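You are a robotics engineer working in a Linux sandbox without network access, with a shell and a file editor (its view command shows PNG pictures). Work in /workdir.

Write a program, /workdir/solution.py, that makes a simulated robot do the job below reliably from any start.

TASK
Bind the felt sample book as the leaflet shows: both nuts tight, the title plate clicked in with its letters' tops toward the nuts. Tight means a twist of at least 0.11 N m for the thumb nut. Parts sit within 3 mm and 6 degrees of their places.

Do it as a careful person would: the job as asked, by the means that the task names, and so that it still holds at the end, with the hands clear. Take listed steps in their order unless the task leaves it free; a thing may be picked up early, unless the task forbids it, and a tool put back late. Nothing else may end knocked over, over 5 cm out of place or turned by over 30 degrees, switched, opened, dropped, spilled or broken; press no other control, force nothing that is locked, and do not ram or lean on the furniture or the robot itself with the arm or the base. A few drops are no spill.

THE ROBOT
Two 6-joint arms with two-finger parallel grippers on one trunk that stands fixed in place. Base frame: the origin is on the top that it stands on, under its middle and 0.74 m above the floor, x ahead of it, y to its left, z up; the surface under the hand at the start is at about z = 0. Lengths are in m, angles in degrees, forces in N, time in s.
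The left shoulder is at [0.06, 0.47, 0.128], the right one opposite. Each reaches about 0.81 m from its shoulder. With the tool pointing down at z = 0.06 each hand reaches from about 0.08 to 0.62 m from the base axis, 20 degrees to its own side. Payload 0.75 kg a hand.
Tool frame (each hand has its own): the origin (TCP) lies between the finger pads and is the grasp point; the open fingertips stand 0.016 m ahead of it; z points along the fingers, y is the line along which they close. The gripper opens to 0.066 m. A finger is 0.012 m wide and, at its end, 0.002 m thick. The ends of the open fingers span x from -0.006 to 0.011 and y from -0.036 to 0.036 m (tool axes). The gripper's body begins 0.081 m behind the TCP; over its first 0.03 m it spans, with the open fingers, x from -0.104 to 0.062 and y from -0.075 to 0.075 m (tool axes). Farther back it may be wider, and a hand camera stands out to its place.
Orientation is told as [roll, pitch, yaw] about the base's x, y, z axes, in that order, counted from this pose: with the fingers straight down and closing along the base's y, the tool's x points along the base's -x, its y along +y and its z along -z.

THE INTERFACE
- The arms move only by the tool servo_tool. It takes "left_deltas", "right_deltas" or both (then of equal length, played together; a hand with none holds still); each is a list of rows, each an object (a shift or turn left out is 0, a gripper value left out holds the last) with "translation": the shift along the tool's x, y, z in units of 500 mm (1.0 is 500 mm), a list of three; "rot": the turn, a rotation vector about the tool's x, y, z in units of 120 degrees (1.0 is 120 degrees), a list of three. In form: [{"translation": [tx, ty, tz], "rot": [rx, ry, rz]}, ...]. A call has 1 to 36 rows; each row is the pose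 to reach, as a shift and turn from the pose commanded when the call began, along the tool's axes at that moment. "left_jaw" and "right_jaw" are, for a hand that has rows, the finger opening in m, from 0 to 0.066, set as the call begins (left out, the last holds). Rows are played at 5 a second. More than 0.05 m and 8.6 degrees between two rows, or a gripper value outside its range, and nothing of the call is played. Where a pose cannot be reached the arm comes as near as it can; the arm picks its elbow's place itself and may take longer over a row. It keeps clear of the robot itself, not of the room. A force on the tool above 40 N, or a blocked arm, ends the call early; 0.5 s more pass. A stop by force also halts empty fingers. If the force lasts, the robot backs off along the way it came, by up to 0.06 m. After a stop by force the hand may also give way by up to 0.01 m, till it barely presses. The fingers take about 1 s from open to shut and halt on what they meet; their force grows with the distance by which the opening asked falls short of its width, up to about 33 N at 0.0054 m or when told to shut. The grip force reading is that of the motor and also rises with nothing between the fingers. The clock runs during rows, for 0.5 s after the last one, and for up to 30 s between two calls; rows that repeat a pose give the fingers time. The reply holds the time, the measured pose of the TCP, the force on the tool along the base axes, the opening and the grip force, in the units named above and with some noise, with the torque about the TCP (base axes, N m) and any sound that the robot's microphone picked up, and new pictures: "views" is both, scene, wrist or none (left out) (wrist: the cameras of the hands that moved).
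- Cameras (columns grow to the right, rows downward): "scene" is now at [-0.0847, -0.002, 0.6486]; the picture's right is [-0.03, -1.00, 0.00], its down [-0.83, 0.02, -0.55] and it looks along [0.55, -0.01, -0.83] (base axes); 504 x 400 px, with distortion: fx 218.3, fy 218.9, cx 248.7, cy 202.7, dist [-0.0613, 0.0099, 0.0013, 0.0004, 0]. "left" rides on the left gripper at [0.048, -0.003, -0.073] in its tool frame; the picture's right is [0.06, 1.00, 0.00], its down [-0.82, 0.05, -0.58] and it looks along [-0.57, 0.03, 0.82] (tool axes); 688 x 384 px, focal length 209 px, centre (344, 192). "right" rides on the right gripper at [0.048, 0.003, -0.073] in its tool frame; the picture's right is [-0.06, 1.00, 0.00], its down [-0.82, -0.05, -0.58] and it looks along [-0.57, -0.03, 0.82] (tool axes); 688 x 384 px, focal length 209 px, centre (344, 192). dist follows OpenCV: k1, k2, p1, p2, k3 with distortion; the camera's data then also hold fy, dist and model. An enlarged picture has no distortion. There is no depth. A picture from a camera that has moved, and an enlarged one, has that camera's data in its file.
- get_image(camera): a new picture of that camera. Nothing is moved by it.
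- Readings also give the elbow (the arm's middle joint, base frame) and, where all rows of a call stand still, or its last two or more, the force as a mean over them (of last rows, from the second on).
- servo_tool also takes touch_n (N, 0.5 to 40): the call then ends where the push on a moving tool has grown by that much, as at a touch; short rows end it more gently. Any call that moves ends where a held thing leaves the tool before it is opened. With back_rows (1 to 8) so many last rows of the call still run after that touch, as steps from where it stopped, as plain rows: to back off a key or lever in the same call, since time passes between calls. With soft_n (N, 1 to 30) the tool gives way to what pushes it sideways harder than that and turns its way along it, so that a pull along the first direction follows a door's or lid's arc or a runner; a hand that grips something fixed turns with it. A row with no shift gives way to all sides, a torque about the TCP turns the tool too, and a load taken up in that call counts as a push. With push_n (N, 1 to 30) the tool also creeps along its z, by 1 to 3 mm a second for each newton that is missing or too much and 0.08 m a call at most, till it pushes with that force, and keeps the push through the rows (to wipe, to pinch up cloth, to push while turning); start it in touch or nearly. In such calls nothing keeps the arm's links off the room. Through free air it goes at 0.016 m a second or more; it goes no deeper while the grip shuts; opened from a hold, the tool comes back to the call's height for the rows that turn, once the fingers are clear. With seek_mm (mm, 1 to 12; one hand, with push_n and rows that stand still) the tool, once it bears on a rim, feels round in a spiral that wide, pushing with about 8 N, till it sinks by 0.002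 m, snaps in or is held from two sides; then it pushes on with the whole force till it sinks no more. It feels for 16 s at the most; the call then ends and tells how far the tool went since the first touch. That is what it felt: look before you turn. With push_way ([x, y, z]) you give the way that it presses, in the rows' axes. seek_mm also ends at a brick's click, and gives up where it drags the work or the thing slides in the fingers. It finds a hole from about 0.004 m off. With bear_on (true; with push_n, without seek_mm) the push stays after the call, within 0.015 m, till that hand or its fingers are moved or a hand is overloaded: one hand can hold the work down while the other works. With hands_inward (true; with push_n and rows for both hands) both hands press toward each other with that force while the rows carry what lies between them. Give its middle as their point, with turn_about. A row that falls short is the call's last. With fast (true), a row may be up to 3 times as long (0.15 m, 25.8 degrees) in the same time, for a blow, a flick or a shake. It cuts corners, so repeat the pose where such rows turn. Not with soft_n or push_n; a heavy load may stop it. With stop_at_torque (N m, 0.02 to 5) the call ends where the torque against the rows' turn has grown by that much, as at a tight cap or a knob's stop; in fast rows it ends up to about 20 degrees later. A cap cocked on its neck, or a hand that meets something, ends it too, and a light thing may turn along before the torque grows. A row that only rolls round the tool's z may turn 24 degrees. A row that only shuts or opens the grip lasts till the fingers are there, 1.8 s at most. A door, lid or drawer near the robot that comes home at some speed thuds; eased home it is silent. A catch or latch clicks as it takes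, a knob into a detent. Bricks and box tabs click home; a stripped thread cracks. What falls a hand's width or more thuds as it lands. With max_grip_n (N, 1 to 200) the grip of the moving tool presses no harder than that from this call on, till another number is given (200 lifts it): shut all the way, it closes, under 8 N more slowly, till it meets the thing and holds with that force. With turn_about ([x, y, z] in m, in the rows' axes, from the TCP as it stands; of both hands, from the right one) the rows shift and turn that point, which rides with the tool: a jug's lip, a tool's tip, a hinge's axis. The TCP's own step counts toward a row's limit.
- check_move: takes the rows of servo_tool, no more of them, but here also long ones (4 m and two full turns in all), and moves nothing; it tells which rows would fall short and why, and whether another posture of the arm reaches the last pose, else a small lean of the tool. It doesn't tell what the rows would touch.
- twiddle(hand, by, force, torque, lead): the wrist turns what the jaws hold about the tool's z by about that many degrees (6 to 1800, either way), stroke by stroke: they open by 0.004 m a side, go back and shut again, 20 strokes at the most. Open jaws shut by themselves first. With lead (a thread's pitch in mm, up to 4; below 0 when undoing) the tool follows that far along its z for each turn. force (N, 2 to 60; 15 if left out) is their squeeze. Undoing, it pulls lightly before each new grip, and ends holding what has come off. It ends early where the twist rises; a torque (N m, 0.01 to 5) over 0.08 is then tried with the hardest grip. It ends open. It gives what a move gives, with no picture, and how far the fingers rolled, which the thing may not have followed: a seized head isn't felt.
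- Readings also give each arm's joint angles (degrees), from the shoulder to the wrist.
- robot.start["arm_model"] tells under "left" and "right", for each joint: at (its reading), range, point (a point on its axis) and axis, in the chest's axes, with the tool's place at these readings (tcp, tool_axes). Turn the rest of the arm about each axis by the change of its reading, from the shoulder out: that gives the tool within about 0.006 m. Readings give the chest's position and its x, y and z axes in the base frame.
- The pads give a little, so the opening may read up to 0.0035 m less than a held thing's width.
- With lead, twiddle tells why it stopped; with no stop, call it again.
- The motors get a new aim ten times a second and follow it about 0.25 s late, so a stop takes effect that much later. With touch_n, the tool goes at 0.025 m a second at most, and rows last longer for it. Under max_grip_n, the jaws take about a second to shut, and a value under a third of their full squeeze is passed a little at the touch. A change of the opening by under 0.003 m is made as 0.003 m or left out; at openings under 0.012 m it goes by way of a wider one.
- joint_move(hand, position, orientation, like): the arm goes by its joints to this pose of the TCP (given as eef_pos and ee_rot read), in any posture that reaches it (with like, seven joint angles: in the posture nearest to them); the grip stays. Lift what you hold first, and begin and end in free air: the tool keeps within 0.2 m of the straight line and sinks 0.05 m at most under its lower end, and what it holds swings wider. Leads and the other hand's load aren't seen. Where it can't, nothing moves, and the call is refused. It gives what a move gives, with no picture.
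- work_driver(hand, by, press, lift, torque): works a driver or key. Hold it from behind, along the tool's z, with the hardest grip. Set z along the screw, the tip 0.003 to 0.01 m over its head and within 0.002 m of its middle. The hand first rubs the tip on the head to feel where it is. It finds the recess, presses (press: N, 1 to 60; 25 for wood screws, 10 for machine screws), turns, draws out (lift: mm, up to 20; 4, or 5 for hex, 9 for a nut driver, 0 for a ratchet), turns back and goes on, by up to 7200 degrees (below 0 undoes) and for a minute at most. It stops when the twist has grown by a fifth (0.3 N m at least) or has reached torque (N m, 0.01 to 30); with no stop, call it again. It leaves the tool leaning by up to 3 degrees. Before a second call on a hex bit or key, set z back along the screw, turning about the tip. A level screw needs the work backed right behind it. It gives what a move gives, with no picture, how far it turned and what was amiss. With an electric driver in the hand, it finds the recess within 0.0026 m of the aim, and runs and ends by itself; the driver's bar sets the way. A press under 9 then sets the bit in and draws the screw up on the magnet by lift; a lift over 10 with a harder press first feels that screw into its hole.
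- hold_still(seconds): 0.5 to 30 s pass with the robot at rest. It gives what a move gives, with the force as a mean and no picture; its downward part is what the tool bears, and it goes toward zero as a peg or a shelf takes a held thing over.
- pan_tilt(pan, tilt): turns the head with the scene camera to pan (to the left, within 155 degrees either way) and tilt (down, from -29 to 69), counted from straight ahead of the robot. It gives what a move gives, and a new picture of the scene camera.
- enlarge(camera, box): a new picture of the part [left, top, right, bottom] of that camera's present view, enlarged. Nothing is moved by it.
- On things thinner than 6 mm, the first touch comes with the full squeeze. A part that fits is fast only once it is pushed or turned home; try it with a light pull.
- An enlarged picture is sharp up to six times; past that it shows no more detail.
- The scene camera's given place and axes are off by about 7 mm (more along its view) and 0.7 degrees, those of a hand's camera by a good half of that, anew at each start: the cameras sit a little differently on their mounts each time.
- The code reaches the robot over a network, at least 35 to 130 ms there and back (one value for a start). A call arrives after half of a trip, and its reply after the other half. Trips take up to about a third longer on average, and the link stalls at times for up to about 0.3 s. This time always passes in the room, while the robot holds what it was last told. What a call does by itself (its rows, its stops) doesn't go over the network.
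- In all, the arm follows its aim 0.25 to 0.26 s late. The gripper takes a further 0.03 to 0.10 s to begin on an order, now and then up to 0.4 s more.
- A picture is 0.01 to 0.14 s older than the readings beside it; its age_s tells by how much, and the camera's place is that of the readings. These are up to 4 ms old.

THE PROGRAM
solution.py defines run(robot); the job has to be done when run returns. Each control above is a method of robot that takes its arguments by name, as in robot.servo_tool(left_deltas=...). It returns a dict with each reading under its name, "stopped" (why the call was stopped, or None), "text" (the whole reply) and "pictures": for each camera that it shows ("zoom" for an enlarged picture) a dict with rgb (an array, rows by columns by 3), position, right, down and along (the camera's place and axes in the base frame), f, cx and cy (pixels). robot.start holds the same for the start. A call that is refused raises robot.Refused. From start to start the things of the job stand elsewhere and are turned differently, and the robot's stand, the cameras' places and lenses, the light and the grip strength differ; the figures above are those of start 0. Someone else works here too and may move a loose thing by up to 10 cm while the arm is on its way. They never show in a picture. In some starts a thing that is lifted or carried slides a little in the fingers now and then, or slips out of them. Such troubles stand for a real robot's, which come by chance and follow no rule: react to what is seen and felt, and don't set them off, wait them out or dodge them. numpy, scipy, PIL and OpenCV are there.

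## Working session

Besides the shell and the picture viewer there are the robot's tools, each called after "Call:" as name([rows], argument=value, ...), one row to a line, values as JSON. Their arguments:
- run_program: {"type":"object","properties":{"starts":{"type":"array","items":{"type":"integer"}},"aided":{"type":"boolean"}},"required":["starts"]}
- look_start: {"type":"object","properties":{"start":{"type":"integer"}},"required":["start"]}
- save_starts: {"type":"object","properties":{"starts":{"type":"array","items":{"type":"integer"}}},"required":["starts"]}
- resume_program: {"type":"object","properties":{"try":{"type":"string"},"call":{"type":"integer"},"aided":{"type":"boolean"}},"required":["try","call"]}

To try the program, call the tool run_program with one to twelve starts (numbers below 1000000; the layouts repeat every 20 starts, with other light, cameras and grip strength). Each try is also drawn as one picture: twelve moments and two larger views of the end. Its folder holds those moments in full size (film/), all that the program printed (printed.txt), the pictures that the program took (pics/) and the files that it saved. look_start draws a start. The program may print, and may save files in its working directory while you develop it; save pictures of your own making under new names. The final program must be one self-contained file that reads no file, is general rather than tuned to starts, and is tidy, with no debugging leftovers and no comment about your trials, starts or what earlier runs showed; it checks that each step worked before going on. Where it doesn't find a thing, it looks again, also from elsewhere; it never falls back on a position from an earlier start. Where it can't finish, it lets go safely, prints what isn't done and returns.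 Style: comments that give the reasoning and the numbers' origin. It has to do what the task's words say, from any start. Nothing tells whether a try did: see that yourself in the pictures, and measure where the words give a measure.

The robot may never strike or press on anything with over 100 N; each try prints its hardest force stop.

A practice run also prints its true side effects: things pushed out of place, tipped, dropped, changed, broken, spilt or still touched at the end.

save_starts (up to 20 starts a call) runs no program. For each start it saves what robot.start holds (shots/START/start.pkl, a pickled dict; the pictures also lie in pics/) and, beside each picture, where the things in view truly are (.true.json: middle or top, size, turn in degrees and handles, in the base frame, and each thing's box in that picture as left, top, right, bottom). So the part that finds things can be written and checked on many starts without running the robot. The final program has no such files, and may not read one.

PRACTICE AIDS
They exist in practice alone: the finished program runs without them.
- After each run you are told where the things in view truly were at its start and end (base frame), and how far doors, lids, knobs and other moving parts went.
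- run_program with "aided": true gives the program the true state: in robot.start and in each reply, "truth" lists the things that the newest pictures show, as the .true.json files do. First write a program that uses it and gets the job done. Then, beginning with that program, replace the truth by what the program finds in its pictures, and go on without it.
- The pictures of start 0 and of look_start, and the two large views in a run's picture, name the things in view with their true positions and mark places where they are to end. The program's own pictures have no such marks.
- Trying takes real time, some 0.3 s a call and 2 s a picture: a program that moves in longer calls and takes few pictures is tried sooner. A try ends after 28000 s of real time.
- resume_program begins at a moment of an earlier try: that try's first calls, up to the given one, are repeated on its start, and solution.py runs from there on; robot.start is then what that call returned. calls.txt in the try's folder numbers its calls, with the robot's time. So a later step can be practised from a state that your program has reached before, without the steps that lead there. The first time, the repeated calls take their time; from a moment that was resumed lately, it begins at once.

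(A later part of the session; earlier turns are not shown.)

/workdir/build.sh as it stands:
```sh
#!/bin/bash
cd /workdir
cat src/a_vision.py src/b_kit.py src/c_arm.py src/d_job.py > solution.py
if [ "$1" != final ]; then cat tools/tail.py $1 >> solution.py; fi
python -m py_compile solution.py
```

```bash
cd /workdir; sed -n 381,760p src/d_job.py
```

```text
            arm.settle(raised(nest, 0.006), arm.grip, aligned, tries=20)
            arm.nudge(raised(nest, -0.001), arm.grip, aligned, touching=True)
            self.release(arm)

    def release(self, arm, rise=0.04):
        """Open by 3.5 mm a side, which clears the neighbours, and draw straight up."""
        part, arm.held = arm.held, None
        part.T, part.rides = arm.tool() @ arm.grip, None
        arm.hold(2, jaw=part.width + 0.007)
        arm.move(raised(arm.tool(), rise), pace=12 * MM)

    def put_down(self, arm, tool):
        self.travel(arm, raised(tool, 0.01))
        arm.move(raised(tool, 0.004), pace=4 * MM)
        arm.settle(raised(tool, 0.001), np.eye(4), leeway_of([3, 3, 1], 2), touching=True)
        self.release(arm)

    def look_at_held(self, arm):
        """Find the held part and the book in one picture, so that the camera's own error drops out."""
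        part = arm.held
        part.T = arm.tool() @ arm.grip
        self.kit.disturb()
        was = self.kit.back.T, arm.grip
        found = part in self.look(arm, (part if part in self.kit.pages else self.kit.cover).corners()).found
        print("   back moved", gap(self.kit.back.T, was[0]) / leeway_of(1, 1), "grip", gap(arm.grip, was[1]) / leeway_of(1, 1))
        if not found:
            raise Setback("it is not in the fingers as it should be")

    def offset(self, arm, place):
        """How far the held part is from a place in the back cover's axes."""
        return gap(arm.tool() @ arm.grip, self.kit.back.T @ place)

    def engage(self, arm, entry, beside, aligned, sink=-0.005, under=-0.002):
        """Lower the held part to `sink` above an entry (back cover's axes); it has to be seen `under` that height.

        It first waits `beside` the entry, where it does not hide it from the camera.
        """
        def over(height, aside=0):
            return self.kit.back.T @ pose(at=height * UP + aside) @ entry

        def show(what):
            print("  ", what, self.offset(arm, entry) / leeway_of(1, 1), arm.reply[f"{arm.side}_force"])

        self.travel(arm, over(0.015, beside) @ inverse(arm.grip))
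        for _ in range(6):
            arm.move(over(0.007, beside) @ inverse(arm.grip), pace=8 * MM)
            self.look_at_held(arm)
            show("beside")
            arm.move(over(0.004) @ inverse(arm.grip), pace=8 * MM)
            arm.settle(over(0.0025), arm.grip, aligned, tries=25)
            show("aligned")
            for _ in range(3):  # a step down lands within about 1.5 mm
                arm.nudge(over(sink), arm.grip, aligned * [0.9, 0.9, 1.7, 2.5, 2, 0.9], touching=True)
                show("engaged")
                if self.offset(arm, entry)[2] < sink + 0.0025:
                    break
            if self.offset(arm, entry)[2] < under:
                self.look_at_held(arm)
                show("seen")
                if self.offset(arm, entry)[2] < under:
                    return
            touched = arm.tool()
            arm.move(raised(touched, 0.008), touching=True)
            if arm.held in self.kit.nuts and not self.book_shows(arm, IN_NEST):
                show("bitten")
                return arm.move(touched, pace=4 * MM, touching=True)  # it has bitten after all, and lifts the book
        raise Setback("it does not go on")

    def check_seat(self, part):
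        """The part has to show in its seat, and the cover not 2 mm above it, where the posts widen."""
        self.kit.bind(part)
        if part is self.kit.cover:
            part.spread = at_least(part.spread, spread_of([0.1, 0.1, 3], [2, 2, 0.1]))
        view = self.look(self.working, self.kit.back.corners())
        share, off = presence(view, view.things, part), gap(part.T, self.kit.back.T @ part.seat)
        print("  lies", part in view.found, f"{share:.2f}", off / leeway_of(1, 1))
        if share < 0.6 or part is self.kit.cover and off[2] > 0.7 * MM:
            part.rides = None
            raise Setback("it does not lie in its seat")

    # ------------------------------------------------------------ the pages

    def add_page(self, page):
        if self.kit.hangs(page) and not page.misses:  # a grip on it would tip the book
            page.misses = 1
            self.shove(page, apply(page.T, [0.003, 0, page.rise]), self.kit.back.T[:3, 0], -0.008 * UP)
            raise Setback("it hung on the posts")
        if self.kit.seated(page):  # it may have fallen into place
            with suppress(Setback):
                return self.check_seat(page)
        tips = pose(at=POST_TOP * UP)
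        arm = self.take(page, raised(tips, 0.002))
        self.engage(arm, tips, np.array([-0.014, 0, 0]), leeway_of([0.45, 0.45, 1.2], [0.8, 1.5, 0.35]))
        self.slide_down(arm, page, tips)
        self.release(arm)
        self.check_seat(page)

    def slide_down(self, arm, page, tips):
        """The posts widen 10 mm below their tips, and a page that is off centre catches there.

        It is let go 2.5 mm above its seat, where the fingers are clear of the felt under it.
        """
        def below(depth):
            return self.kit.back.T @ pose(at=aside - depth * UP) @ tips

        def sinks(depth, enough):
            for _ in range(2):
                if -self.offset(arm, tips)[2] < enough:
                    arm.nudge(below(depth), arm.grip, straight, touching=True)
                    show("ledge" if enough == past else "down")
            return -self.offset(arm, tips)[2] >= past

        def show(what):
            print("  ", what, self.offset(arm, tips) / leeway_of(1, 1), arm.reply[f"{arm.side}_force"])

        seat = POST_TOP - page.seat[2, 3]
        past, straight = min(0.012, seat - 0.0007), leeway_of([0.4, 0.4, 2], [2, 3, 0.3])
        for k in range(10):
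            # The pictures may be half a millimetre off, so the later tries spiral out that far.
            aside = turn(UP * k * 137.5 * DEG)[0] * 0.25 * MM * np.sqrt(k)
            arm.settle(below(0.006), arm.grip, leeway_of([0.6, 0.6, 2.5], [1.2, 2, 0.45]), tries=8, touching=True)
            show("centred")
            if sinks(min(0.015, seat + 0.001), past):
                if -self.offset(arm, tips)[2] < seat - 0.007:
                    arm.move(below(seat - 0.0025) @ inverse(arm.grip), pace=4 * MM, touching=True)
                if sinks(seat - 0.0025, seat - 0.005):
                    return
            arm.nudge(below(0.006), arm.grip, straight, touching=True)
            self.look_at_held(arm)
        raise Setback("it catches on the posts")

    # ------------------------------------------------------------ the nuts

    def spun(self, arm, tool):
        """The same tool pose at every heading, first with the wrist toward its shoulder."""
        handy = unit(np.cross(UP, tool[:3, 3] - arm.points[0]))
        facing = turn(UP * (np.arctan2(*handy[1::-1]) - np.arctan2(*tool[1::-1, 1])))
        return [spin @ facing for spin in SPINS]

    def turn_up(self, nut):
        """Turn a tipped nut upward as far as the hand may lean, and set it down in the open.

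        That is 80 degrees at best: an upturned nut then falls on its side, and from there upright.
        """
        def tilt_left(grip, lean):
            rot = pointing(np.array([1.0, 0, 0]), lean * DEG) @ grip[:3, :3].T
            return round(np.arccos(np.clip(rot[2, 2], -1, 1)) / (10 * DEG)), rot

        leans = (0, 20, -20, 33, 43, -37)  # farther, and the hand's body would touch the board
        plans = [(*tilt_left(grip, lean), arm, grip) for (arm, grip), lean in product(self.nut_grips(nut, leans), leans)]
        for _, rot, arm, grip in sorted(plans, key=lambda plan: plan[0]):
            spot = apply(self.kit.board.T, [-0.02, arm.sign * 0.175, BOARD_TOP - (nut.shape() @ rot[2]).min() + 1 * MM])
            goals = [pose(spin @ rot, spot) for spin in self.spun(arm, pose(rot, spot) @ grip)]
            plan = self.choose(nut, [(arm, grip)], lambda arm, grip: goals)
            if plan:
                self.pick(arm, nut, grip)
                self.put_down(arm, plan[2] @ inverse(arm.grip))
                raise Setback("it lay tipped and has been turned")
        raise Setback("no grip reaches it")

    def add_nut(self, nut):
        if not self.kit.seated(nut):
            self.start_nut(nut)
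        self.check_seat(nut)
        self.checkpoint("nut on")
        self.tighten(nut)

    def start_nut(self, nut):
        """Stand a nut on the nearer free post."""
        if nut.T[2, 2] < np.cos(15 * DEG):
            self.turn_up(nut)
        taken = [np.sign(other.seat[1, 3]) for other in self.kit.nuts if other.rides is self.kit.back]
        tip = min((np.array([x * MM, y * MM, POST_TOP]) for x, y, _ in HOLES if np.sign(y) not in taken),
                  key=lambda tip: np.linalg.norm(apply(self.kit.back.T, tip) - nut.T[:3, 3]))

        def goals(arm, grip):
            at = apply(self.kit.back.T, tip)
            return [pose(spin, at) for spin in self.spun(arm, pose(at=at) @ grip)]

        plan = self.choose(nut, self.nut_grips(nut, (0, 15, 28, 40)), goals)
        if plan is None:
            raise Setback("no grip reaches it")
        arm, grip, goal = plan
        entry = inverse(self.kit.back.T) @ goal
        nut.seat = raised(entry, -LEAD_IN)
        self.pick(arm, nut, grip)
        aside = -0.012 * unit(np.cross(UP, (entry @ grip)[:3, 1]))
        self.engage(arm, entry, aside, leeway_of([0.4, 0.4, 1.2], [1, 1, 10]), under=-0.0007)
        self.release(arm, rise=0.02)

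    def tighten(self, nut):
        """Run a nut down in strokes of the last joint alone, so that the hand stays over the post."""
        def around(aside=0):
            # The finger ends go just past the head, but stay above the plate's frame, which they sweep over.
            post = apply(self.kit.back.T @ nut.seat, 0.0035 * UP) + aside
            post[2] = max(post[2], self.kit.cover.corners()[:, 2].max() + 0.0035)
            upright = pose(pointing(unit(np.cross(UP, post - arm.points[0])), 0), post)
            return np.r_[arm.solve(upright, arm.easy)[:5], STROKE]

        def look():
            self.kit.disturb()
            view = self.look(arm)
            if nut not in view.found and presence(view, view.things, nut) < 0.6:
                raise Setback("it is not on its post")
            nut.seat[2, 3] = (inverse(self.kit.back.T) @ nut.T)[2, 3]

        arm, friction, snug, proofs = self.by_nearness(nut.T)[0], [], False, 0
        self.travel(arm, raised(arm.tool(around()), 0.022), jaw=0.03)
        look()
        for k in range(6):  # an idle stroke shows the wrist's friction, and its axis in the pictures
            arm.roll(-STROKE / 3)
            friction.append(arm.twist())
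            if k % 2:
                self.look(arm)
        print("   friction", np.array(friction), arm.errors[MOUNT] / leeway_of(1, 1))
        arm.roll(2 * STROKE)
        look()
        arm.move(arm.tool(around()), pace=8 * MM)
        for _ in range(45):  # it takes about ten strokes, and at times as many dry ones
            # Rolling shakes the other joints out of their friction, so the command is mended after it.
            # A snug nut could slip off the pads' edge, so it is then taken nearer to their middle.
            goal = around(-0.5 * snug * arm.tool()[:3, :3] @ PAD)
            miss = gap(arm.tool(goal), arm.tool())[:3]
            aim = np.r_[(arm.aim + 0.7 * (goal - arm.q))[:5], STROKE]
            if np.linalg.norm(miss[:2]) > 2 * MM or not -3 * MM < miss[2] < 1.7 * MM:
                arm.play([aim])
                arm.roll(-STROKE)
                print("   dry", miss / MM)
            else:
                arm.play([aim], jaw=0)
                if arm.opening < nut.width - 4 * MM:
                    raise Setback("the fingers missed it")
                twists, step, start, steady = [0.0], 8 * DEG, arm.tool(), True
                arm.aim = aim + arm.bend(4)  # bearing down keeps the light book in its nest
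                while arm.aim[5] > -STROKE and twists[-1] < TIGHT and steady:
                    arm.roll(-step)
                    twists.append(arm.twist() - np.mean(friction))
                    step = (8 if max(twists[-3:]) > 0.07 else 33) * DEG
                    steady = np.all(np.abs(gap(arm.tool(), start)[:3] + 1.5 * MM * UP) < 2.5 * MM)
                snug = twists[-1] >= TIGHT or snug and arm.aim[5] > STROKE - 55 * DEG
                # A hand that binds against the post can feign a rising twist, but not at once in a new grip.
                proofs += twists[-1] >= TIGHT and arm.aim[5] > STROKE - 55 * DEG and arm.opening > nut.width - 4 * MM
                print(f"   stroke nut {(nut.seat[2, 3] - POST_TOP) / MM:.1f} miss", miss / MM, "went", gap(arm.tool(), start)[:3] / MM, arm.opening, np.array(twists[1:]))
                arm.play([np.r_[aim[:5], arm.aim[5]]])
                arm.hold(1, jaw=0.026)
                nut.seat[2, 3] -= PITCH * (STROKE - arm.q[5]) / (2 * np.pi)
                if proofs == 2:
                    arm.move(raised(arm.tool(), 0.03), pace=8 * MM)
                    return look()
            arm.roll(STROKE - arm.aim[5])
            look()
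        raise Setback("it does not get tight")

    # ------------------------------------------------------------ the title plate

    def read_letters(self, plate):
        """Set the plate's x toward its letters' tops, which hold a sixth more ink than their feet (F, T, R)."""
        arm = self.hover(plate.T[:3, 3], 0.05)
        view = arm and self.look(arm, plate.corners())
        if not view or plate not in view.found:
            raise Setback("it is not where it was")
        face = np.array([[(x, y, 5.3) for y in np.arange(-26, 26, 0.25)] for x in np.arange(-8, 8.1, 0.25)]) * MM
        light = sample(view.rgb, view.project(apply(plate.T, face))).mean(-1)
        ink = np.mean(1 - light / light.max(0), axis=1)
        ink = ink[ink >= (ink.max() + ink.min()) / 2]
        print("  ink", ink.mean(), ink[-8:].mean() / ink[:8].mean())
        if ink.mean() < 0.2:  # the letters cover 0.4 of their band
            raise Setback("it lies face down")
        if ink[-8:].mean() < ink[:8].mean():
            plate.T = plate.T @ pose(turn(UP * np.pi))

    def add_plate(self, plate):
        if not (self.kit.seated(plate) and self.snapped()):
            self.read_letters(plate)
            rim = raised(plate.seat, 0.002)
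            arm = self.take(plate, rim)
            # It goes only 1 mm into its frame unpressed, too little to see: the click will tell.
            self.engage(arm, rim, 0.012 * UP, leeway_of([0.45, 0.45, 1.2], [1, 1.5, 0.6]), sink=-0.0015, under=0.0035)
            self.release(arm, rise=0.025)
            self.check_seat(plate)
            self.click_in(arm, plate)
        self.check_seat(plate)

    def snapped(self):
        return any("snap" in arm.heard for arm in self.arms)

    def click_in(self, arm, plate):
        """Press on the plate's middle with the fingers shut, harder and harder until it snaps."""
        rot = plate.T[:3, :3] @ pointing(np.array([arm.sign, 0.0, 0]), 0)
        tool = pose(rot, apply(plate.T, [0, 0, 0.0065]) - rot @ PAD)
        arm.move(raised(tool, 0.02), jaw=0)
        arm.move(raised(tool, 0.004), pace=6 * MM)
        arm.settle(raised(tool, 0.002), np.eye(4), leeway_of([1.2, 1.2, 1], 2))
        arm.nudge(raised(tool, -0.002), np.eye(4), leeway_of([1.2, 1.2, 1], 2), touching=True)
        for force in range(6, 24, 4):
            if not self.snapped():
                arm.press(force)
                print("  press", force, gap(arm.tool(), tool) / leeway_of(1, 1), arm.reply[f"{arm.side}_force"], arm.reply.get("heard"))
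        arm.press(0)
        arm.move(raised(tool, 0.025), pace=8 * MM, touching=True)
        arm.hold(2, jaw=0.045)
        self.kit.disturb()
        if not self.snapped():
            plate.rides = None
            raise Setback("it does not click")

    # ------------------------------------------------------------ the whole

    def withdraw(self):
        """After a setback: lay down what is still held, open, and rise."""
        arm = self.working
        if arm is None:
            return
        arm.hold(2)  # fingers that have lost their load shut meanwhile
        if arm.held and arm.opening > arm.held.width - 4 * MM:
            return self.put_down(arm, arm.taken_from)
        if arm.held:
            arm.held.T, arm.held.rides, arm.held = arm.tool() @ arm.grip, None, None
        arm.hold(2, jaw=min(WIDE_OPEN, arm.opening + 0.009))
        arm.move(raised(arm.tool(), 0.03), pace=8 * MM)

    def persist(self, step, part):
        """After each setback the part is sought anew, as it may have slipped or been moved."""
        setbacks = 0
        while setbacks < 12:
            try:
                if setbacks:
                    self.withdraw()
                    if part.rides is not self.kit.back:
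                        part.lose()
                if part.T is None:
                    self.find(part)
                if setbacks:
                    self.nest_book()
                return step(part)
            except Setback as setback:
                print(f"{part.name}: {setback}")
                setbacks += 1 if part.T is not None else 6  # a vain search is repeated only once
        raise Setback(f"the {part.name} could not be put in place")


def run(robot):
    binder, left = Binder(robot), []
    try:
        binder.prepare()
        kit = binder.kit
        left = [(binder.add_page, page) for page in kit.pages] + [(binder.add_nut, nut) for nut in kit.nuts]
        left.append((binder.add_plate, kit.plate))
        while left:
            print("==", left[0][1].name)
            binder.persist(*left[0])
            binder.checkpoint(left[0][1].name)
            left.pop(0)
        print("The book is bound.")
    except Setback as setback:
        print(f"Stopped: {setback}. Not done:", ", ".join(part.name for _, part in left) or "the whole book")
        with suppress(Setback):
            binder.withdraw()
    if binder.working:
        with suppress(Setback):
            binder.park(binder.working)
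```

```bash
cd /workdir; cat tools/tail.py; cat tools/summ2.py; cat tools/brief.sh; cat /tmp/sub.py; cat tools/sabotage.py
```

```text
# ---- development only
import pickle as _pickle, time as _time, traceback as _tb
np.set_printoptions(suppress=True, precision=2, linewidth=200)
_LOG, _LOOKS = [], []
def _overlay(view, E, S=1.5, gain=1.6):
    im = cv2.resize(np.clip(view.rgb * gain, 0, 255).astype('u1'), None, fx=S, fy=S, interpolation=cv2.INTER_LINEAR)
    for a, n, o, m, p in zip(E.pixels, E.normal, E.offsets, E.miss, E.peak):
        a = a + n * (o - m)
        pt = lambda q: tuple(np.round(((q + 0.5) * S - 0.5) * 16).astype(int))
        c = (255, 0, 0) if p < 0.7 else (0, 255, 255) if abs(m) < 0.5 else (255, 0, 255)
        cv2.circle(im, pt(a), 14, c, -1, cv2.LINE_AA, 4)
        if p >= 0.7: cv2.line(im, pt(a), pt(a + n * m * 4), c, 1, cv2.LINE_AA, 4)
    return im
def _note(self, arm, view, things, edges, blur):
    n = len(_LOOKS)
    print(f"  look {n} call {len(_LOG)} {arm.side} blur {blur:.1f} met {edges.met.mean():.2f} of {len(edges.met)}",
          *[f"{t.name}:{edges.met[edges.index == i].sum()}/{(edges.index == i).sum()}" for i, t in enumerate(things) if t is arm.held or t is self.kit.back or t in self.kit.nuts])
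    cv2.imwrite(f"look{n:03d}.jpg", _overlay(view, edges)[..., ::-1], [cv2.IMWRITE_JPEG_QUALITY, 88])
    _LOOKS.append(dict(call=len(_LOG), side=arm.side, q=arm.q, T=view.T, f=view.f, errors=arm.errors, eye=arm.eye, tool=arm.tool(), opening=arm.opening,
                       nuts=[t.T for t in self.kit.nuts], things={t.name: t.T for t in things}, held=arm.held and arm.held.name))
Binder.note = _note
class _Logged:
    def __init__(s, robot): s._r = robot; s.start = robot.start; s.Refused = robot.Refused
    def __getattr__(s, name):
        def call(**k):
            r = getattr(s._r, name)(**k)
            _LOG.append((name, k, {a: b for a, b in r.items() if a != "pictures"}))
            if r.get("stopped"): print("  STOPPED", len(_LOG), name, r["stopped"])
            return r
        return call
def _checkpoint(self, name):
    state = dict(self.__dict__); robot = state.pop("robot")
    for a in self.arms: a.robot = None; a.reply = {k: v for k, v in a.reply.items() if k != "pictures"}
    class P(_pickle.Pickler):
        def persistent_id(s, o): return o.__name__ if isinstance(o, type) and o.__name__ in ("Arm", "Kit", "Part", "Nut", "Thing", "Solid", "View") else None
    P(open(f"state{len(_LOG):04d}.pkl", "wb")).dump(state)
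    for a in self.arms: a.robot = robot
    print("CHECKPOINT", len(_LOG), name)
Binder.checkpoint = _checkpoint
def _restore(robot, path):
    class U(_pickle.Unpickler):
        def persistent_load(s, n): return globals()[n]
    b = Binder.__new__(Binder); b.__dict__.update(U(open(path, "rb")).load()); b.robot = robot
    for a in b.arms: a.robot = robot
    _LOG.extend([None] * int(path[-8:-4]))
    return b
_MOVES = []
_follow = Arm.follow
def _logged_follow(self, path, touching=False, **o):
    q0, trim = self.q, self.trim.copy()
    r = _follow(self, path, touching, **o)
    _MOVES.append((self.side, q0, np.array(path), self.q, trim, touching, self.chain(path[-1])[1][2], len(_LOG)))
    return r
Arm.follow = _logged_follow
_run = run
def run(robot):
    t = _time.time()
    try:
        _run(_Logged(robot))
    except Exception:
        print(_tb.format_exc()[-1500:])
    _pickle.dump(dict(log=_LOG, looks=_LOOKS, moves=_MOVES), open("log.pkl", "wb"))
    print("real", round(_time.time() - t), "cpu", round(_time.process_time()))
def _resume(robot, path, first, count=99, last=None, working=None, offset=None):
    b = _restore(robot, '/workdir/runs/' + path); old = b.kit; b.kit = kit = Kit(old.board.T)
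    pairs = list(zip([kit.back, *kit.pages, kit.plate, *kit.nuts], [old.back, *old.pages, old.plate, *old.nuts]))
    for n, o in pairs:
        if hasattr(o, 'home'): n.home = o.home
        n.T, n.spread, n.last, n.seat, n.rides = o.T, o.spread, o.last, o.seat, kit.back if o.rides is old.back else None
    if offset: _LOG.extend([None] * (offset - len(_LOG)))
    for a in b.arms:
        a.read(robot.start)
        if working: a.resync()
    if working: b.working = b.arms[working == 'right']
    left = [(b.add_page, p) for p in kit.pages] + [(b.add_nut, n) for n in kit.nuts] + [(b.add_plate, kit.plate)]
    if last is not None:
        left[first][1].lose(); left[first][1].last = np.array(last) * MM
    for step, part in left[first:first + count]:
        print("==", part.name); b.persist(step, part); b.checkpoint(part.name)
    b.park(b.working)
import builtins as _b
_TRACE = open("trace.txt", "w")
def print(*a, **k):
    _b.print(*a, **k, file=_TRACE, flush=True)
    if not str(a[0]).startswith((" ", "CHECK", "==", "fingers", "board")): _b.print(*a, **k)
import sys,re,glob
for pat in sys.argv[1:]:
  for d in sorted(glob.glob(f'/workdir/runs/{pat}*')):
    t=open(d+('/trace.txt' if __import__('os').path.exists(d+'/trace.txt') else '/printed.txt')).read(); print('##',d.split('/')[-1])
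    for part in t.split('\n== ')[1:]:
        name=part.split('\n')[0]; row=[name]; ways=None; n=0
        for l in part.split('\n')[1:]:
            if l.startswith('  ways'): ways=re.findall(r'\((-?\d+), (\d+)\)',l)[:1]+[[round(float(x)) for x in re.findall(r'\] \[(.*)\]',l)[0].split()]] if '(' in l else None; n+=1
            elif l.startswith('  look') or l.startswith('  cand'): continue
            else:
                if ways: row.append(f'seen{n}x{ways[0][0]}@{ways[0][1]}deg{ways[1]}'.replace(' ','')); ways=None; n=0
                if 'DROPPED' in l: row.append('DROP'+l.split()[1]+str([round(float(x)) for x in re.findall(r'\[(.*)\]',l)[0].split()]).replace(' ',''))
                elif l.startswith('  lay out'): row.append('LAY')
                elif 'STOPPED' in l: row.append('STOP'+l.split()[1])
                elif l and not l.startswith(' ') and not l.startswith('CHECK') and 'purpose' not in l: row.append('!'+l.replace(name+': ','')[:60]+'!')
        c=lambda w:len(re.findall(r'\n +'+w,part))
        print('  ',*row,f"b{c('beside')}l{c('ledge')}"+(f" s{c('stroke')}d{c('dry')}" if 'nut' in name else ''))
for d in /workdir/runs/$1*; do f=$d/trace.txt; [ -f $f ] || f=$d/printed.txt
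grep -v "^  look\|cand\|back moved\|aligned\|engaged\|centred\|ledge" $f | sed 's/ways \[\(([^)]*)\).*\] \[/ways \1 [/' | cut -c1-170; done
def sub(f,a,b,n=1):
    f='/workdir/src/'+{'a':'a_vision','b':'b_kit','c':'c_arm','d':'d_job'}[f]+'.py'
    s=open(f).read(); assert s.count(a)>=1,(f,a); assert n==0 or s.count(a)==n,(f,a,s.count(a)); open(f,'w').write(s.replace(a,b))
def between(f,a,b,new):
    f='/workdir/src/'+{'a':'a_vision','b':'b_kit','c':'c_arm','d':'d_job'}[f]+'.py'
    s=open(f).read(); assert s.count(a)==1,(f,a,s.count(a)); i=s.index(a); j=s.index(b,i+len(a)) if b else len(s); open(f,'w').write(s[:i]+new+s[j:])
_play, _FUSE, _RNG = Arm.play, {}, []
def _dropping_play(self, aims, jaw=None, **o):
    part = self.held
    if not _RNG: _RNG.append(np.random.default_rng(int(abs(np.sum(self.robot.start["left_eef_pos"]) * 1e4 + self.robot.start["pictures"]["scene"]["rgb"].sum())) + _SEED))
    if part is not None:
        fuse = _FUSE.setdefault(id(part), int(_RNG[0].integers(3, 27)))
        if 0 <= fuse < len(aims):
            _FUSE[id(part)] = -1
            if fuse: _play(self, aims[:fuse], jaw, **o)
            _play(self, [self.aim] * 2, min(0.066, self.opening + 0.008))
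            _play(self, [self.aim], 0)
            print("  DROPPED", len(_LOG), part.name, (self.tool() @ self.grip)[:3, 3] / MM)
            raise Setback("dropped on purpose")
        _FUSE[id(part)] = fuse - len(aims) if fuse >= 0 else -1
    _play(self, aims, jaw, **o)
Arm.play = _dropping_play
_SEED = 0
```

```bash
cd /workdir; cp -r src /tmp/src_v7; ./build.sh && wc -l solution.py
```

```text
1825 solution.py
```

Call:
run_program(starts=[130,146,152,123,133,136,121,140])

```text
start 130: the program ran to its end; ended at 1220 s after 903 calls; force stops 0; side effects: none; picture: runs/050_start130/film.png
truly, at the start (base frame, m): green sample leaf middle [0.275, 0.214, 0.022], turned -90.0 degrees; spacer strip middle [0.275, 0.375, 0.022], turned -90.0 degrees; blue sample leaf middle [0.455, -0.136, 0.022], turned -90.0 degrees; spacer strip middle [0.365, 0.375, 0.022], turned -90.0 degrees; red sample leaf middle [0.455, 0.214, 0.022], turned -90.0 degrees; spacer strip middle [0.455, 0.375, 0.022], turned -90.0 degrees; yellow sample leaf middle [0.275, -0.136, 0.022], turned -90.0 degrees; spacer strip middle [0.275, -0.295, 0.022], turned -90.0 degrees; pink sample leaf middle [0.365, 0.214, 0.022], turned -90.0 degrees; spacer strip middle [0.365, -0.295, 0.022], turned -90.0 degrees; front cover middle [0.365, -0.131, 0.023], turned -90.0 degrees; thumb nut middle [0.524, -0.004, 0.011], turned 2.0 degrees; thumb nut middle [0.397, 0.106, 0.019], turned 6.0 degrees; title plate middle [0.465, 0.04, 0.023], turned -90.0 degrees; back cover middle [0.305, 0.04, 0.033], turned -90.0 degrees; sample book kit board middle [0.365, 0.04, 0.01], turned -90.0 degrees
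truly, at the end (base frame, m): green sample leaf middle [0.304, 0.039, 0.019], turned -90.0 degrees; blue sample leaf middle [0.304, 0.039, 0.024], turned -90.0 degrees; red sample leaf middle [0.304, 0.039, 0.029], turned -90.0 degrees; yellow sample leaf middle [0.304, 0.039, 0.034], turned -90.0 degrees; pink sample leaf middle [0.304, 0.039, 0.039], turned -90.0 degrees; front cover middle [0.304, 0.044, 0.044], turned -90.0 degrees; thumb nut middle [0.322, 0.001, 0.051], turned 62.0 degrees; thumb nut middle [0.322, 0.081, 0.051], turned -40.0 degrees; title plate middle [0.295, 0.044, 0.048], turned -90.0 degrees; back cover middle [0.304, 0.041, 0.033], turned -90.0 degrees; sample book kit board middle [0.365, 0.04, 0.01], turned -90.0 degrees
thumb nut: it lay tipped and has been turned
thumb nut: it lay tipped and has been turned
thumb nut: it lay tipped and has been turned
thumb nut: it lay tipped and has been turned
thumb nut: it is not where it was
title plate: it does not click
title plate: it is not where it was
title plate: it is not where it was
title plate: it is not where it was
The book is bound.
real 1258 cpu 118

start 146: the program ran to its end; ended at 1022 s after 834 calls; force stops 0; side effects: none; picture: runs/050_start146/film.png
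truly, at the start (base frame, m): green sample leaf middle [0.275, 0.114, 0.022], turned -90.0 degrees; spacer strip middle [0.275, 0.275, 0.022], turned -90.0 degrees; blue sample leaf middle [0.455, -0.236, 0.022], turned -90.0 degrees; spacer strip middle [0.365, 0.275, 0.022], turned -90.0 degrees; red sample leaf middle [0.455, 0.114, 0.022], turned -90.0 degrees; spacer strip middle [0.455, 0.275, 0.022], turned -90.0 degrees; yellow sample leaf middle [0.275, -0.236, 0.022], turned -90.0 degrees; spacer strip middle [0.275, -0.395, 0.022], turned -90.0 degrees; pink sample leaf middle [0.365, 0.114, 0.022], turned -90.0 degrees; spacer strip middle [0.365, -0.395, 0.022], turned -90.0 degrees; front cover middle [0.365, -0.231, 0.023], turned -90.0 degrees; thumb nut middle [0.423, -0.029, 0.019], turned -172.0 degrees; thumb nut middle [0.387, -0.145, 0.019], turned 150.0 degrees; title plate middle [0.465, -0.06, 0.023], turned -90.0 degrees; back cover middle [0.305, -0.06, 0.033], turned -90.0 degrees; sample book kit board middle [0.365, -0.06, 0.01], turned -90.0 degrees
truly, at the end (base frame, m): green sample leaf middle [0.304, -0.062, 0.019], turned -90.0 degrees; blue sample leaf middle [0.304, -0.061, 0.024], turned -90.0 degrees; red sample leaf middle [0.305, -0.062, 0.029], turned -90.0 degrees; spacer strip middle [0.323, -0.061, 0.03], turned -90.0 degrees; yellow sample leaf middle [0.304, -0.062, 0.034], turned -90.0 degrees; spacer strip middle [0.322, -0.061, 0.035], turned -90.0 degrees; pink sample leaf middle [0.304, -0.062, 0.039], turned -90.0 degrees; spacer strip middle [0.322, -0.06, 0.04], turned -90.0 degrees; front cover middle [0.305, -0.056, 0.044], turned -90.0 degrees; thumb nut middle [0.323, -0.02, 0.051], turned 170.0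 degrees; thumb nut middle [0.322, -0.1, 0.051], turned 148.0 degrees; title plate middle [0.296, -0.056, 0.048], turned -91.0 degrees; back cover middle [0.305, -0.06, 0.033], turned -90.0 degrees; sample book kit board middle [0.365, -0.06, 0.01], turned -90.0 degrees
title plate: it is not where it was
The book is bound.
real 1169 cpu 57

start 152: the program ran to its end; ended at 1371 s after 1095 calls; force stops 0; side effects: none; picture: runs/050_start152/film.png
truly, at the start (base frame, m): green sample leaf middle [0.275, 0.164, 0.022], turned -90.0 degrees; spacer strip middle [0.275, 0.325, 0.022], turned -90.0 degrees; blue sample leaf middle [0.455, -0.186, 0.022], turned -90.0 degrees; spacer strip middle [0.365, 0.325, 0.022], turned -90.0 degrees; red sample leaf middle [0.455, 0.164, 0.022], turned -90.0 degrees; spacer strip middle [0.455, 0.325, 0.022], turned -90.0 degrees; yellow sample leaf middle [0.275, -0.186, 0.022], turned -90.0 degrees; spacer strip middle [0.275, -0.345, 0.022], turned -90.0 degrees; pink sample leaf middle [0.365, 0.164, 0.022], turned -90.0 degrees; spacer strip middle [0.365, -0.345, 0.022], turned -90.0 degrees; front cover middle [0.365, -0.181, 0.023], turned -90.0 degrees; thumb nut middle [0.477, -0.079, 0.019], turned 68.0 degrees; thumb nut middle [0.437, 0.047, 0.019], turned 71.0 degrees; title plate middle [0.465, -0.01, 0.023], turned -90.0 degrees; back cover middle [0.305, -0.01, 0.033], turned -90.0 degrees; sample book kit board middle [0.365, -0.01, 0.01], turned -90.0 degrees
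truly, at the end (base frame, m): green sample leaf middle [0.305, -0.013, 0.019], turned -91.0 degrees; blue sample leaf middle [0.305, -0.013, 0.024], turned -91.0 degrees; red sample leaf middle [0.306, -0.013, 0.029], turned -91.0 degrees; yellow sample leaf middle [0.305, -0.013, 0.034], turned -91.0 degrees; pink sample leaf middle [0.306, -0.013, 0.039], turned -91.0 degrees; front cover middle [0.306, -0.007, 0.044], turned -91.0 degrees; thumb nut middle [0.323, -0.051, 0.051], turned 135.0 degrees; thumb nut middle [0.324, 0.029, 0.051], turned 15.0 degrees; title plate middle [0.297, -0.008, 0.048], turned -91.0 degrees; back cover middle [0.305, -0.011, 0.033], turned -91.0 degrees; sample book kit board middle [0.365, -0.011, 0.01], turned -90.0 degrees
spacer 2: it catches on the posts
red leaf: it does not go on
thumb nut: it is not where it was
The book is bound.
real 1422 cpu 74

start 123: the program ran to its end; ended at 927 s after 712 calls; force stops 0; side effects: none; picture: runs/050_start123/film.png
truly, at the start (base frame, m): green sample leaf middle [0.275, 0.164, 0.022], turned -90.0 degrees; spacer strip middle [0.275, 0.325, 0.022], turned -90.0 degrees; blue sample leaf middle [0.455, -0.186, 0.022], turned -90.0 degrees; spacer strip middle [0.365, 0.325, 0.022], turned -90.0 degrees; red sample leaf middle [0.455, 0.164, 0.022], turned -90.0 degrees; spacer strip middle [0.455, 0.325, 0.022], turned -90.0 degrees; yellow sample leaf middle [0.275, -0.186, 0.022], turned -90.0 degrees; spacer strip middle [0.275, -0.345, 0.022], turned -90.0 degrees; pink sample leaf middle [0.365, 0.164, 0.022], turned -90.0 degrees; spacer strip middle [0.365, -0.345, 0.022], turned -90.0 degrees; front cover middle [0.365, -0.181,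 0.023], turned -90.0 degrees; thumb nut middle [0.49, 0.051, 0.019], turned 110.0 degrees; thumb nut middle [0.377, -0.03, 0.019], turned -80.0 degrees; title plate middle [0.465, -0.01, 0.023], turned -90.0 degrees; back cover middle [0.305, -0.01, 0.033], turned -90.0 degrees; sample book kit board middle [0.365, -0.01, 0.01], turned -90.0 degrees
truly, at the end (base frame, m): green sample leaf middle [0.306, -0.012, 0.019], turned -91.0 degrees; blue sample leaf middle [0.305, -0.011, 0.024], turned -91.0 degrees; red sample leaf middle [0.305, -0.012, 0.029], turned -91.0 degrees; yellow sample leaf middle [0.306, -0.011, 0.034], turned -91.0 degrees; pink sample leaf middle [0.304, -0.011, 0.039], turned -91.0 degrees; spacer strip middle [0.323, -0.011, 0.04], turned -90.0 degrees; front cover middle [0.305, -0.006, 0.044], turned -90.0 degrees; thumb nut middle [0.323, 0.03, 0.051], turned 49.0 degrees; thumb nut middle [0.323, -0.05, 0.051], turned -95.0 degrees; title plate middle [0.296, -0.006, 0.048], turned -89.0 degrees; back cover middle [0.305, -0.01, 0.033], turned -91.0 degrees; sample book kit board middle [0.365, -0.01, 0.01], turned -90.0 degrees
The book is bound.
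real 1089 cpu 50

start 133: the program ran to its end; ended at 1270 s after 1007 calls; force stops 0; side effects: none; picture: runs/050_start133/film.png
truly, at the start (base frame, m): green sample leaf middle [0.275, 0.164, 0.022], turned -90.0 degrees; spacer strip middle [0.275, 0.325, 0.022], turned -90.0 degrees; blue sample leaf middle [0.455, -0.186, 0.022], turned -90.0 degrees; spacer strip middle [0.365, 0.325, 0.022], turned -90.0 degrees; red sample leaf middle [0.455, 0.164, 0.022], turned -90.0 degrees; spacer strip middle [0.455, 0.325, 0.022], turned -90.0 degrees; yellow sample leaf middle [0.275, -0.186, 0.022], turned -90.0 degrees; spacer strip middle [0.275, -0.345, 0.022], turned -90.0 degrees; pink sample leaf middle [0.365, 0.164, 0.022], turned -90.0 degrees; spacer strip middle [0.365, -0.345, 0.022], turned -90.0 degrees; front cover middle [0.365, -0.181, 0.023], turned -90.0 degrees; thumb nut middle [0.478, 0.058, 0.019], turned -97.0 degrees; thumb nut middle [0.361, -0.031, 0.019], turned -80.0 degrees; title plate middle [0.465, -0.01, 0.023], turned -90.0 degrees; back cover middle [0.305, -0.01, 0.033], turned -90.0 degrees; sample book kit board middle [0.365, -0.01, 0.01], turned -90.0 degrees
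truly, at the end (base frame, m): green sample leaf middle [0.306, -0.013, 0.019], turned -91.0 degrees; blue sample leaf middle [0.306, -0.012, 0.024], turned -91.0 degrees; red sample leaf middle [0.306, -0.013, 0.029], turned -91.0 degrees; yellow sample leaf middle [0.305, -0.013, 0.034], turned -91.0 degrees; pink sample leaf middle [0.304, -0.013, 0.039], turned -91.0 degrees; front cover middle [0.306, -0.007, 0.044], turned -91.0 degrees; thumb nut middle [0.324, 0.029, 0.051], turned -176.0 degrees; thumb nut middle [0.323, -0.051, 0.051], turned -49.0 degrees; title plate middle [0.297, -0.007, 0.048], turned -91.0 degrees; back cover middle [0.305, -0.011, 0.033], turned -91.0 degrees; sample book kit board middle [0.365, -0.011, 0.01], turned -90.0 degrees
green leaf: it does not go on
green leaf: stopped in row 13 (left hand): the held thing left the tool; the commanded pose is now the measured one
The book is bound.
real 1447 cpu 77

start 136: the program ran to its end; ended at 923 s after 707 calls; force stops 0; side effects: none; picture: runs/050_start136/film.png
truly, at the start (base frame, m): green sample leaf middle [0.275, 0.164, 0.022], turned -90.0 degrees; spacer strip middle [0.275, 0.325, 0.022], turned -90.0 degrees; blue sample leaf middle [0.455, -0.186, 0.022], turned -90.0 degrees; spacer strip middle [0.365, 0.325, 0.022], turned -90.0 degrees; red sample leaf middle [0.455, 0.164, 0.022], turned -90.0 degrees; spacer strip middle [0.455, 0.325, 0.022], turned -90.0 degrees; yellow sample leaf middle [0.275, -0.186, 0.022], turned -90.0 degrees; spacer strip middle [0.275, -0.345, 0.022], turned -90.0 degrees; pink sample leaf middle [0.365, 0.164, 0.022], turned -90.0 degrees; spacer strip middle [0.365, -0.345, 0.022], turned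 -90.0 degrees; front cover middle [0.365, -0.181, 0.023], turned -90.0 degrees; thumb nut middle [0.367, -0.071, 0.019], turned -84.0 degrees; thumb nut middle [0.428, 0.046, 0.019], turned 131.0 degrees; title plate middle [0.465, -0.01, 0.023], turned -90.0 degrees; back cover middle [0.305, -0.01, 0.033], turned -90.0 degrees; sample book kit board middle [0.365, -0.01, 0.01], turned -90.0 degrees
truly, at the end (base frame, m): green sample leaf middle [0.305, -0.011, 0.019], turned -90.0 degrees; blue sample leaf middle [0.305, -0.012, 0.024], turned -90.0 degrees; red sample leaf middle [0.305, -0.013, 0.029], turned -90.0 degrees; yellow sample leaf middle [0.305, -0.013, 0.034], turned -90.0 degrees; pink sample leaf middle [0.304, -0.013, 0.039], turned -90.0 degrees; front cover middle [0.305, -0.007, 0.044], turned -90.0 degrees; thumb nut middle [0.322, -0.051, 0.051], turned -146.0 degrees; thumb nut middle [0.323, 0.029, 0.051], turned 62.0 degrees; title plate middle [0.296, -0.007, 0.048], turned -91.0 degrees; back cover middle [0.304, -0.011, 0.033], turned -90.0 degrees; sample book kit board middle [0.365, -0.01, 0.01], turned -90.0 degrees
The book is bound.
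real 1028 cpu 47

start 121: the program ran to its end; ended at 1044 s after 810 calls; force stops 0; side effects: none; picture: runs/050_start121/film.png
truly, at the start (base frame, m): green sample leaf middle [0.275, 0.164, 0.022], turned -90.0 degrees; spacer strip middle [0.275, 0.325, 0.022], turned -90.0 degrees; blue sample leaf middle [0.455, -0.186, 0.022], turned -90.0 degrees; spacer strip middle [0.365, 0.325, 0.022], turned -90.0 degrees; red sample leaf middle [0.455, 0.164, 0.022], turned -90.0 degrees; spacer strip middle [0.455, 0.325, 0.022], turned -90.0 degrees; yellow sample leaf middle [0.275, -0.186, 0.022], turned -90.0 degrees; spacer strip middle [0.275, -0.345, 0.022], turned -90.0 degrees; pink sample leaf middle [0.365, 0.164, 0.022], turned -90.0 degrees; spacer strip middle [0.365, -0.345, 0.022], turned -90.0 degrees; front cover middle [0.365, -0.181, 0.023], turned -90.0 degrees; thumb nut middle [0.47, 0.05, 0.019], turned 125.0 degrees; thumb nut middle [0.456, -0.071, 0.019], turned 67.0 degrees; title plate middle [0.465, -0.01, 0.023], turned -90.0 degrees; back cover middle [0.305, -0.01, 0.033], turned -90.0 degrees; sample book kit board middle [0.365, -0.01, 0.01], turned -90.0 degrees
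truly, at the end (base frame, m): green sample leaf middle [0.305, -0.013, 0.019], turned -90.0 degrees; blue sample leaf middle [0.305, -0.013, 0.024], turned -91.0 degrees; red sample leaf middle [0.306, -0.013, 0.029], turned -91.0 degrees; yellow sample leaf middle [0.304, -0.012, 0.034], turned -91.0 degrees; pink sample leaf middle [0.305, -0.013, 0.039], turned -91.0 degrees; front cover middle [0.305, -0.008, 0.044], turned -90.0 degrees; thumb nut middle [0.324, 0.029, 0.051], turned 55.0 degrees; thumb nut middle [0.323, -0.051, 0.051], turned 47.0 degrees; title plate middle [0.296, -0.008, 0.048], turned -90.0 degrees; back cover middle [0.305, -0.011, 0.033], turned -91.0 degrees; sample book kit board middle [0.365, -0.01, 0.01], turned -90.0 degrees
The book is bound.
real 1207 cpu 51

start 140: the program ran to its end; ended at 1012 s after 777 calls; force stops 0; side effects: none; picture: runs/050_start140/film.png
truly, at the start (base frame, m): green sample leaf middle [0.275, 0.164, 0.022], turned -90.0 degrees; spacer strip middle [0.275, 0.325, 0.022], turned -90.0 degrees; blue sample leaf middle [0.455, -0.186, 0.022], turned -90.0 degrees; spacer strip middle [0.365, 0.325, 0.022], turned -90.0 degrees; red sample leaf middle [0.455, 0.164, 0.022], turned -90.0 degrees; spacer strip middle [0.455, 0.325, 0.022], turned -90.0 degrees; yellow sample leaf middle [0.275, -0.186, 0.022], turned -90.0 degrees; spacer strip middle [0.275, -0.345, 0.022], turned -90.0 degrees; pink sample leaf middle [0.365, 0.164, 0.022], turned -90.0 degrees; spacer strip middle [0.365, -0.345, 0.022], turned -90.0 degrees; front cover middle [0.365, -0.181, 0.023], turned -90.0 degrees; thumb nut middle [0.43, 0.059, 0.019], turned 75.0 degrees; thumb nut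 middle [0.388, 0.02, 0.019], turned -176.0 degrees; title plate middle [0.465, -0.01, 0.023], turned -90.0 degrees; back cover middle [0.305, -0.01, 0.033], turned -90.0 degrees; sample book kit board middle [0.365, -0.01, 0.01], turned -90.0 degrees
truly, at the end (base frame, m): green sample leaf middle [0.304, -0.012, 0.019], turned -90.0 degrees; spacer strip middle [0.322, -0.01, 0.02], turned -90.0 degrees; blue sample leaf middle [0.305, -0.012, 0.024], turned -90.0 degrees; spacer strip middle [0.323, -0.011, 0.025], turned -90.0 degrees; red sample leaf middle [0.304, -0.013, 0.029], turned -90.0 degrees; spacer strip middle [0.322, -0.011, 0.03], turned -90.0 degrees; yellow sample leaf middle [0.305, -0.012, 0.034], turned -90.0 degrees; spacer strip middle [0.322, -0.01, 0.035], turned -90.0 degrees; pink sample leaf middle [0.304, -0.012, 0.039], turned -90.0 degrees; spacer strip middle [0.323, -0.011, 0.04], turned -90.0 degrees; front cover middle [0.305, -0.008, 0.044], turned -90.0 degrees; thumb nut middle [0.322, -0.051, 0.051], turned 30.0 degrees; thumb nut middle [0.322, 0.029, 0.051], turned -162.0 degrees; title plate middle [0.296, -0.007, 0.048], turned -91.0 degrees; back cover middle [0.304, -0.011, 0.033], turned -90.0 degrees; sample book kit board middle [0.365, -0.01, 0.01], turned -90.0 degrees
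front cover: stopped in row 6 (right hand): the held thing left the tool; the commanded pose is now the measured one
front cover: it lay badly and has been moved
The book is bound.
real 1097 cpu 66
```

```bash
cd /workdir; python tools/summ2.py 050 | grep -v "b1l1$" | cut -c1-500
```

```text
## 050_start121
   green leaf b2l1
   spacer 1 b1l4
   spacer 2 b3l1
   spacer 3 b1l3
   spacer 4 b1l4
   thumb nut b1l0 s10d0
   thumb nut b1l0 s15d1
   title plate !The book is bound.! !real 1207 cpu 51! b1l0
## 050_start123
   blue leaf b1l2
   spacer 2 b1l7
   spacer 5 b1l2
   thumb nut b1l0 s11d2
   thumb nut b1l0 s11d0
   title plate !The book is bound.! !real 1089 cpu 50! b1l0
## 050_start130
   blue leaf b1l5
   yellow leaf b1l4
   spacer 4 b1l2
   front cover b1l2
   thumb nut b1l0 s11d0
   thumb nut !it lay tipped and has been turned! seen2x175@179deg[345,217,26] !it lay tipped and has been turned! seen2x110@89deg[345,221,20] !it lay tipped and has been turned! seen2x178@51deg[346,225,18] !it lay tipped and has been turned! seen1x102@0deg[347,222,13] !it is not where it was! seen1x112@0deg[280,239,13] b1l0 s11d2
   title plate !it does not click! seen2x96@7deg[293,56,50] !it is not where it was! seen1x94@1deg[294,55,52] !it is not where it was! seen1x91@10deg[294,55,52] !it is not where it was! seen2x130@0deg[296,57,47] !The book is bound.! !real 1258 cpu 118! b2l0
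## 050_start133
   green leaf !it does not go on! seen1x201@1deg[278,167,21] STOP144 !stopped in row 13 (left hand): the held thing left the tool;! seen1x212@0deg[291,-1,17] b7l1
   spacer 1 b1l3
   spacer 2 b2l1
   red leaf b2l1
   spacer 3 b1l3
   pink leaf b3l9
   thumb nut b1l0 s15d4
   thumb nut b1l0 s11d9
   title plate !The book is bound.! !real 1447 cpu 77! b1l0
## 050_start136
   red leaf b1l3
   thumb nut b1l0 s10d1
   thumb nut b1l0 s10d0
   title plate !The book is bound.! !real 1028 cpu 47! b1l0
## 050_start140
   spacer 1 b1l4
   spacer 3 b1l4
   spacer 4 b1l3
   spacer 5 b1l3
   front cover STOP312 !stopped in row 6 (right hand): the held thing left the tool;! seen1x127@16deg[395,-182,15] LAY !it lay badly and has been moved! seen1x147@0deg[382,-188,20] b1l2
   thumb nut b1l0 s10d2
   thumb nut b1l0 s10d2
   title plate !The book is bound.! !real 1097 cpu 66! b1l0
## 050_start146
   green leaf b1l5
   spacer 1 b2l3
   blue leaf b1l5
   pink leaf b2l1
   thumb nut b1l0 s10d3
   thumb nut b1l0 s10d0
   title plate !it is not where it was! seen3x134@1deg[466,-66,18] !The book is bound.! !real 1169 cpu 57! b1l0
## 050_start152
   green leaf b2l7
   spacer 2 !it catches on the posts! seen1x140@0deg[370,326,20] b8l21
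   red leaf !it does not go on! seen1x154@0deg[478,163,20] b7l1
   pink leaf b1l3
   front cover b1l2
   thumb nut b1l0 s10d1
   thumb nut !it is not where it was! seen1x99@0deg[461,101,13] b1l0 s10d4
   title plate !The book is bound.! !real 1422 cpu 74! b1l0
```

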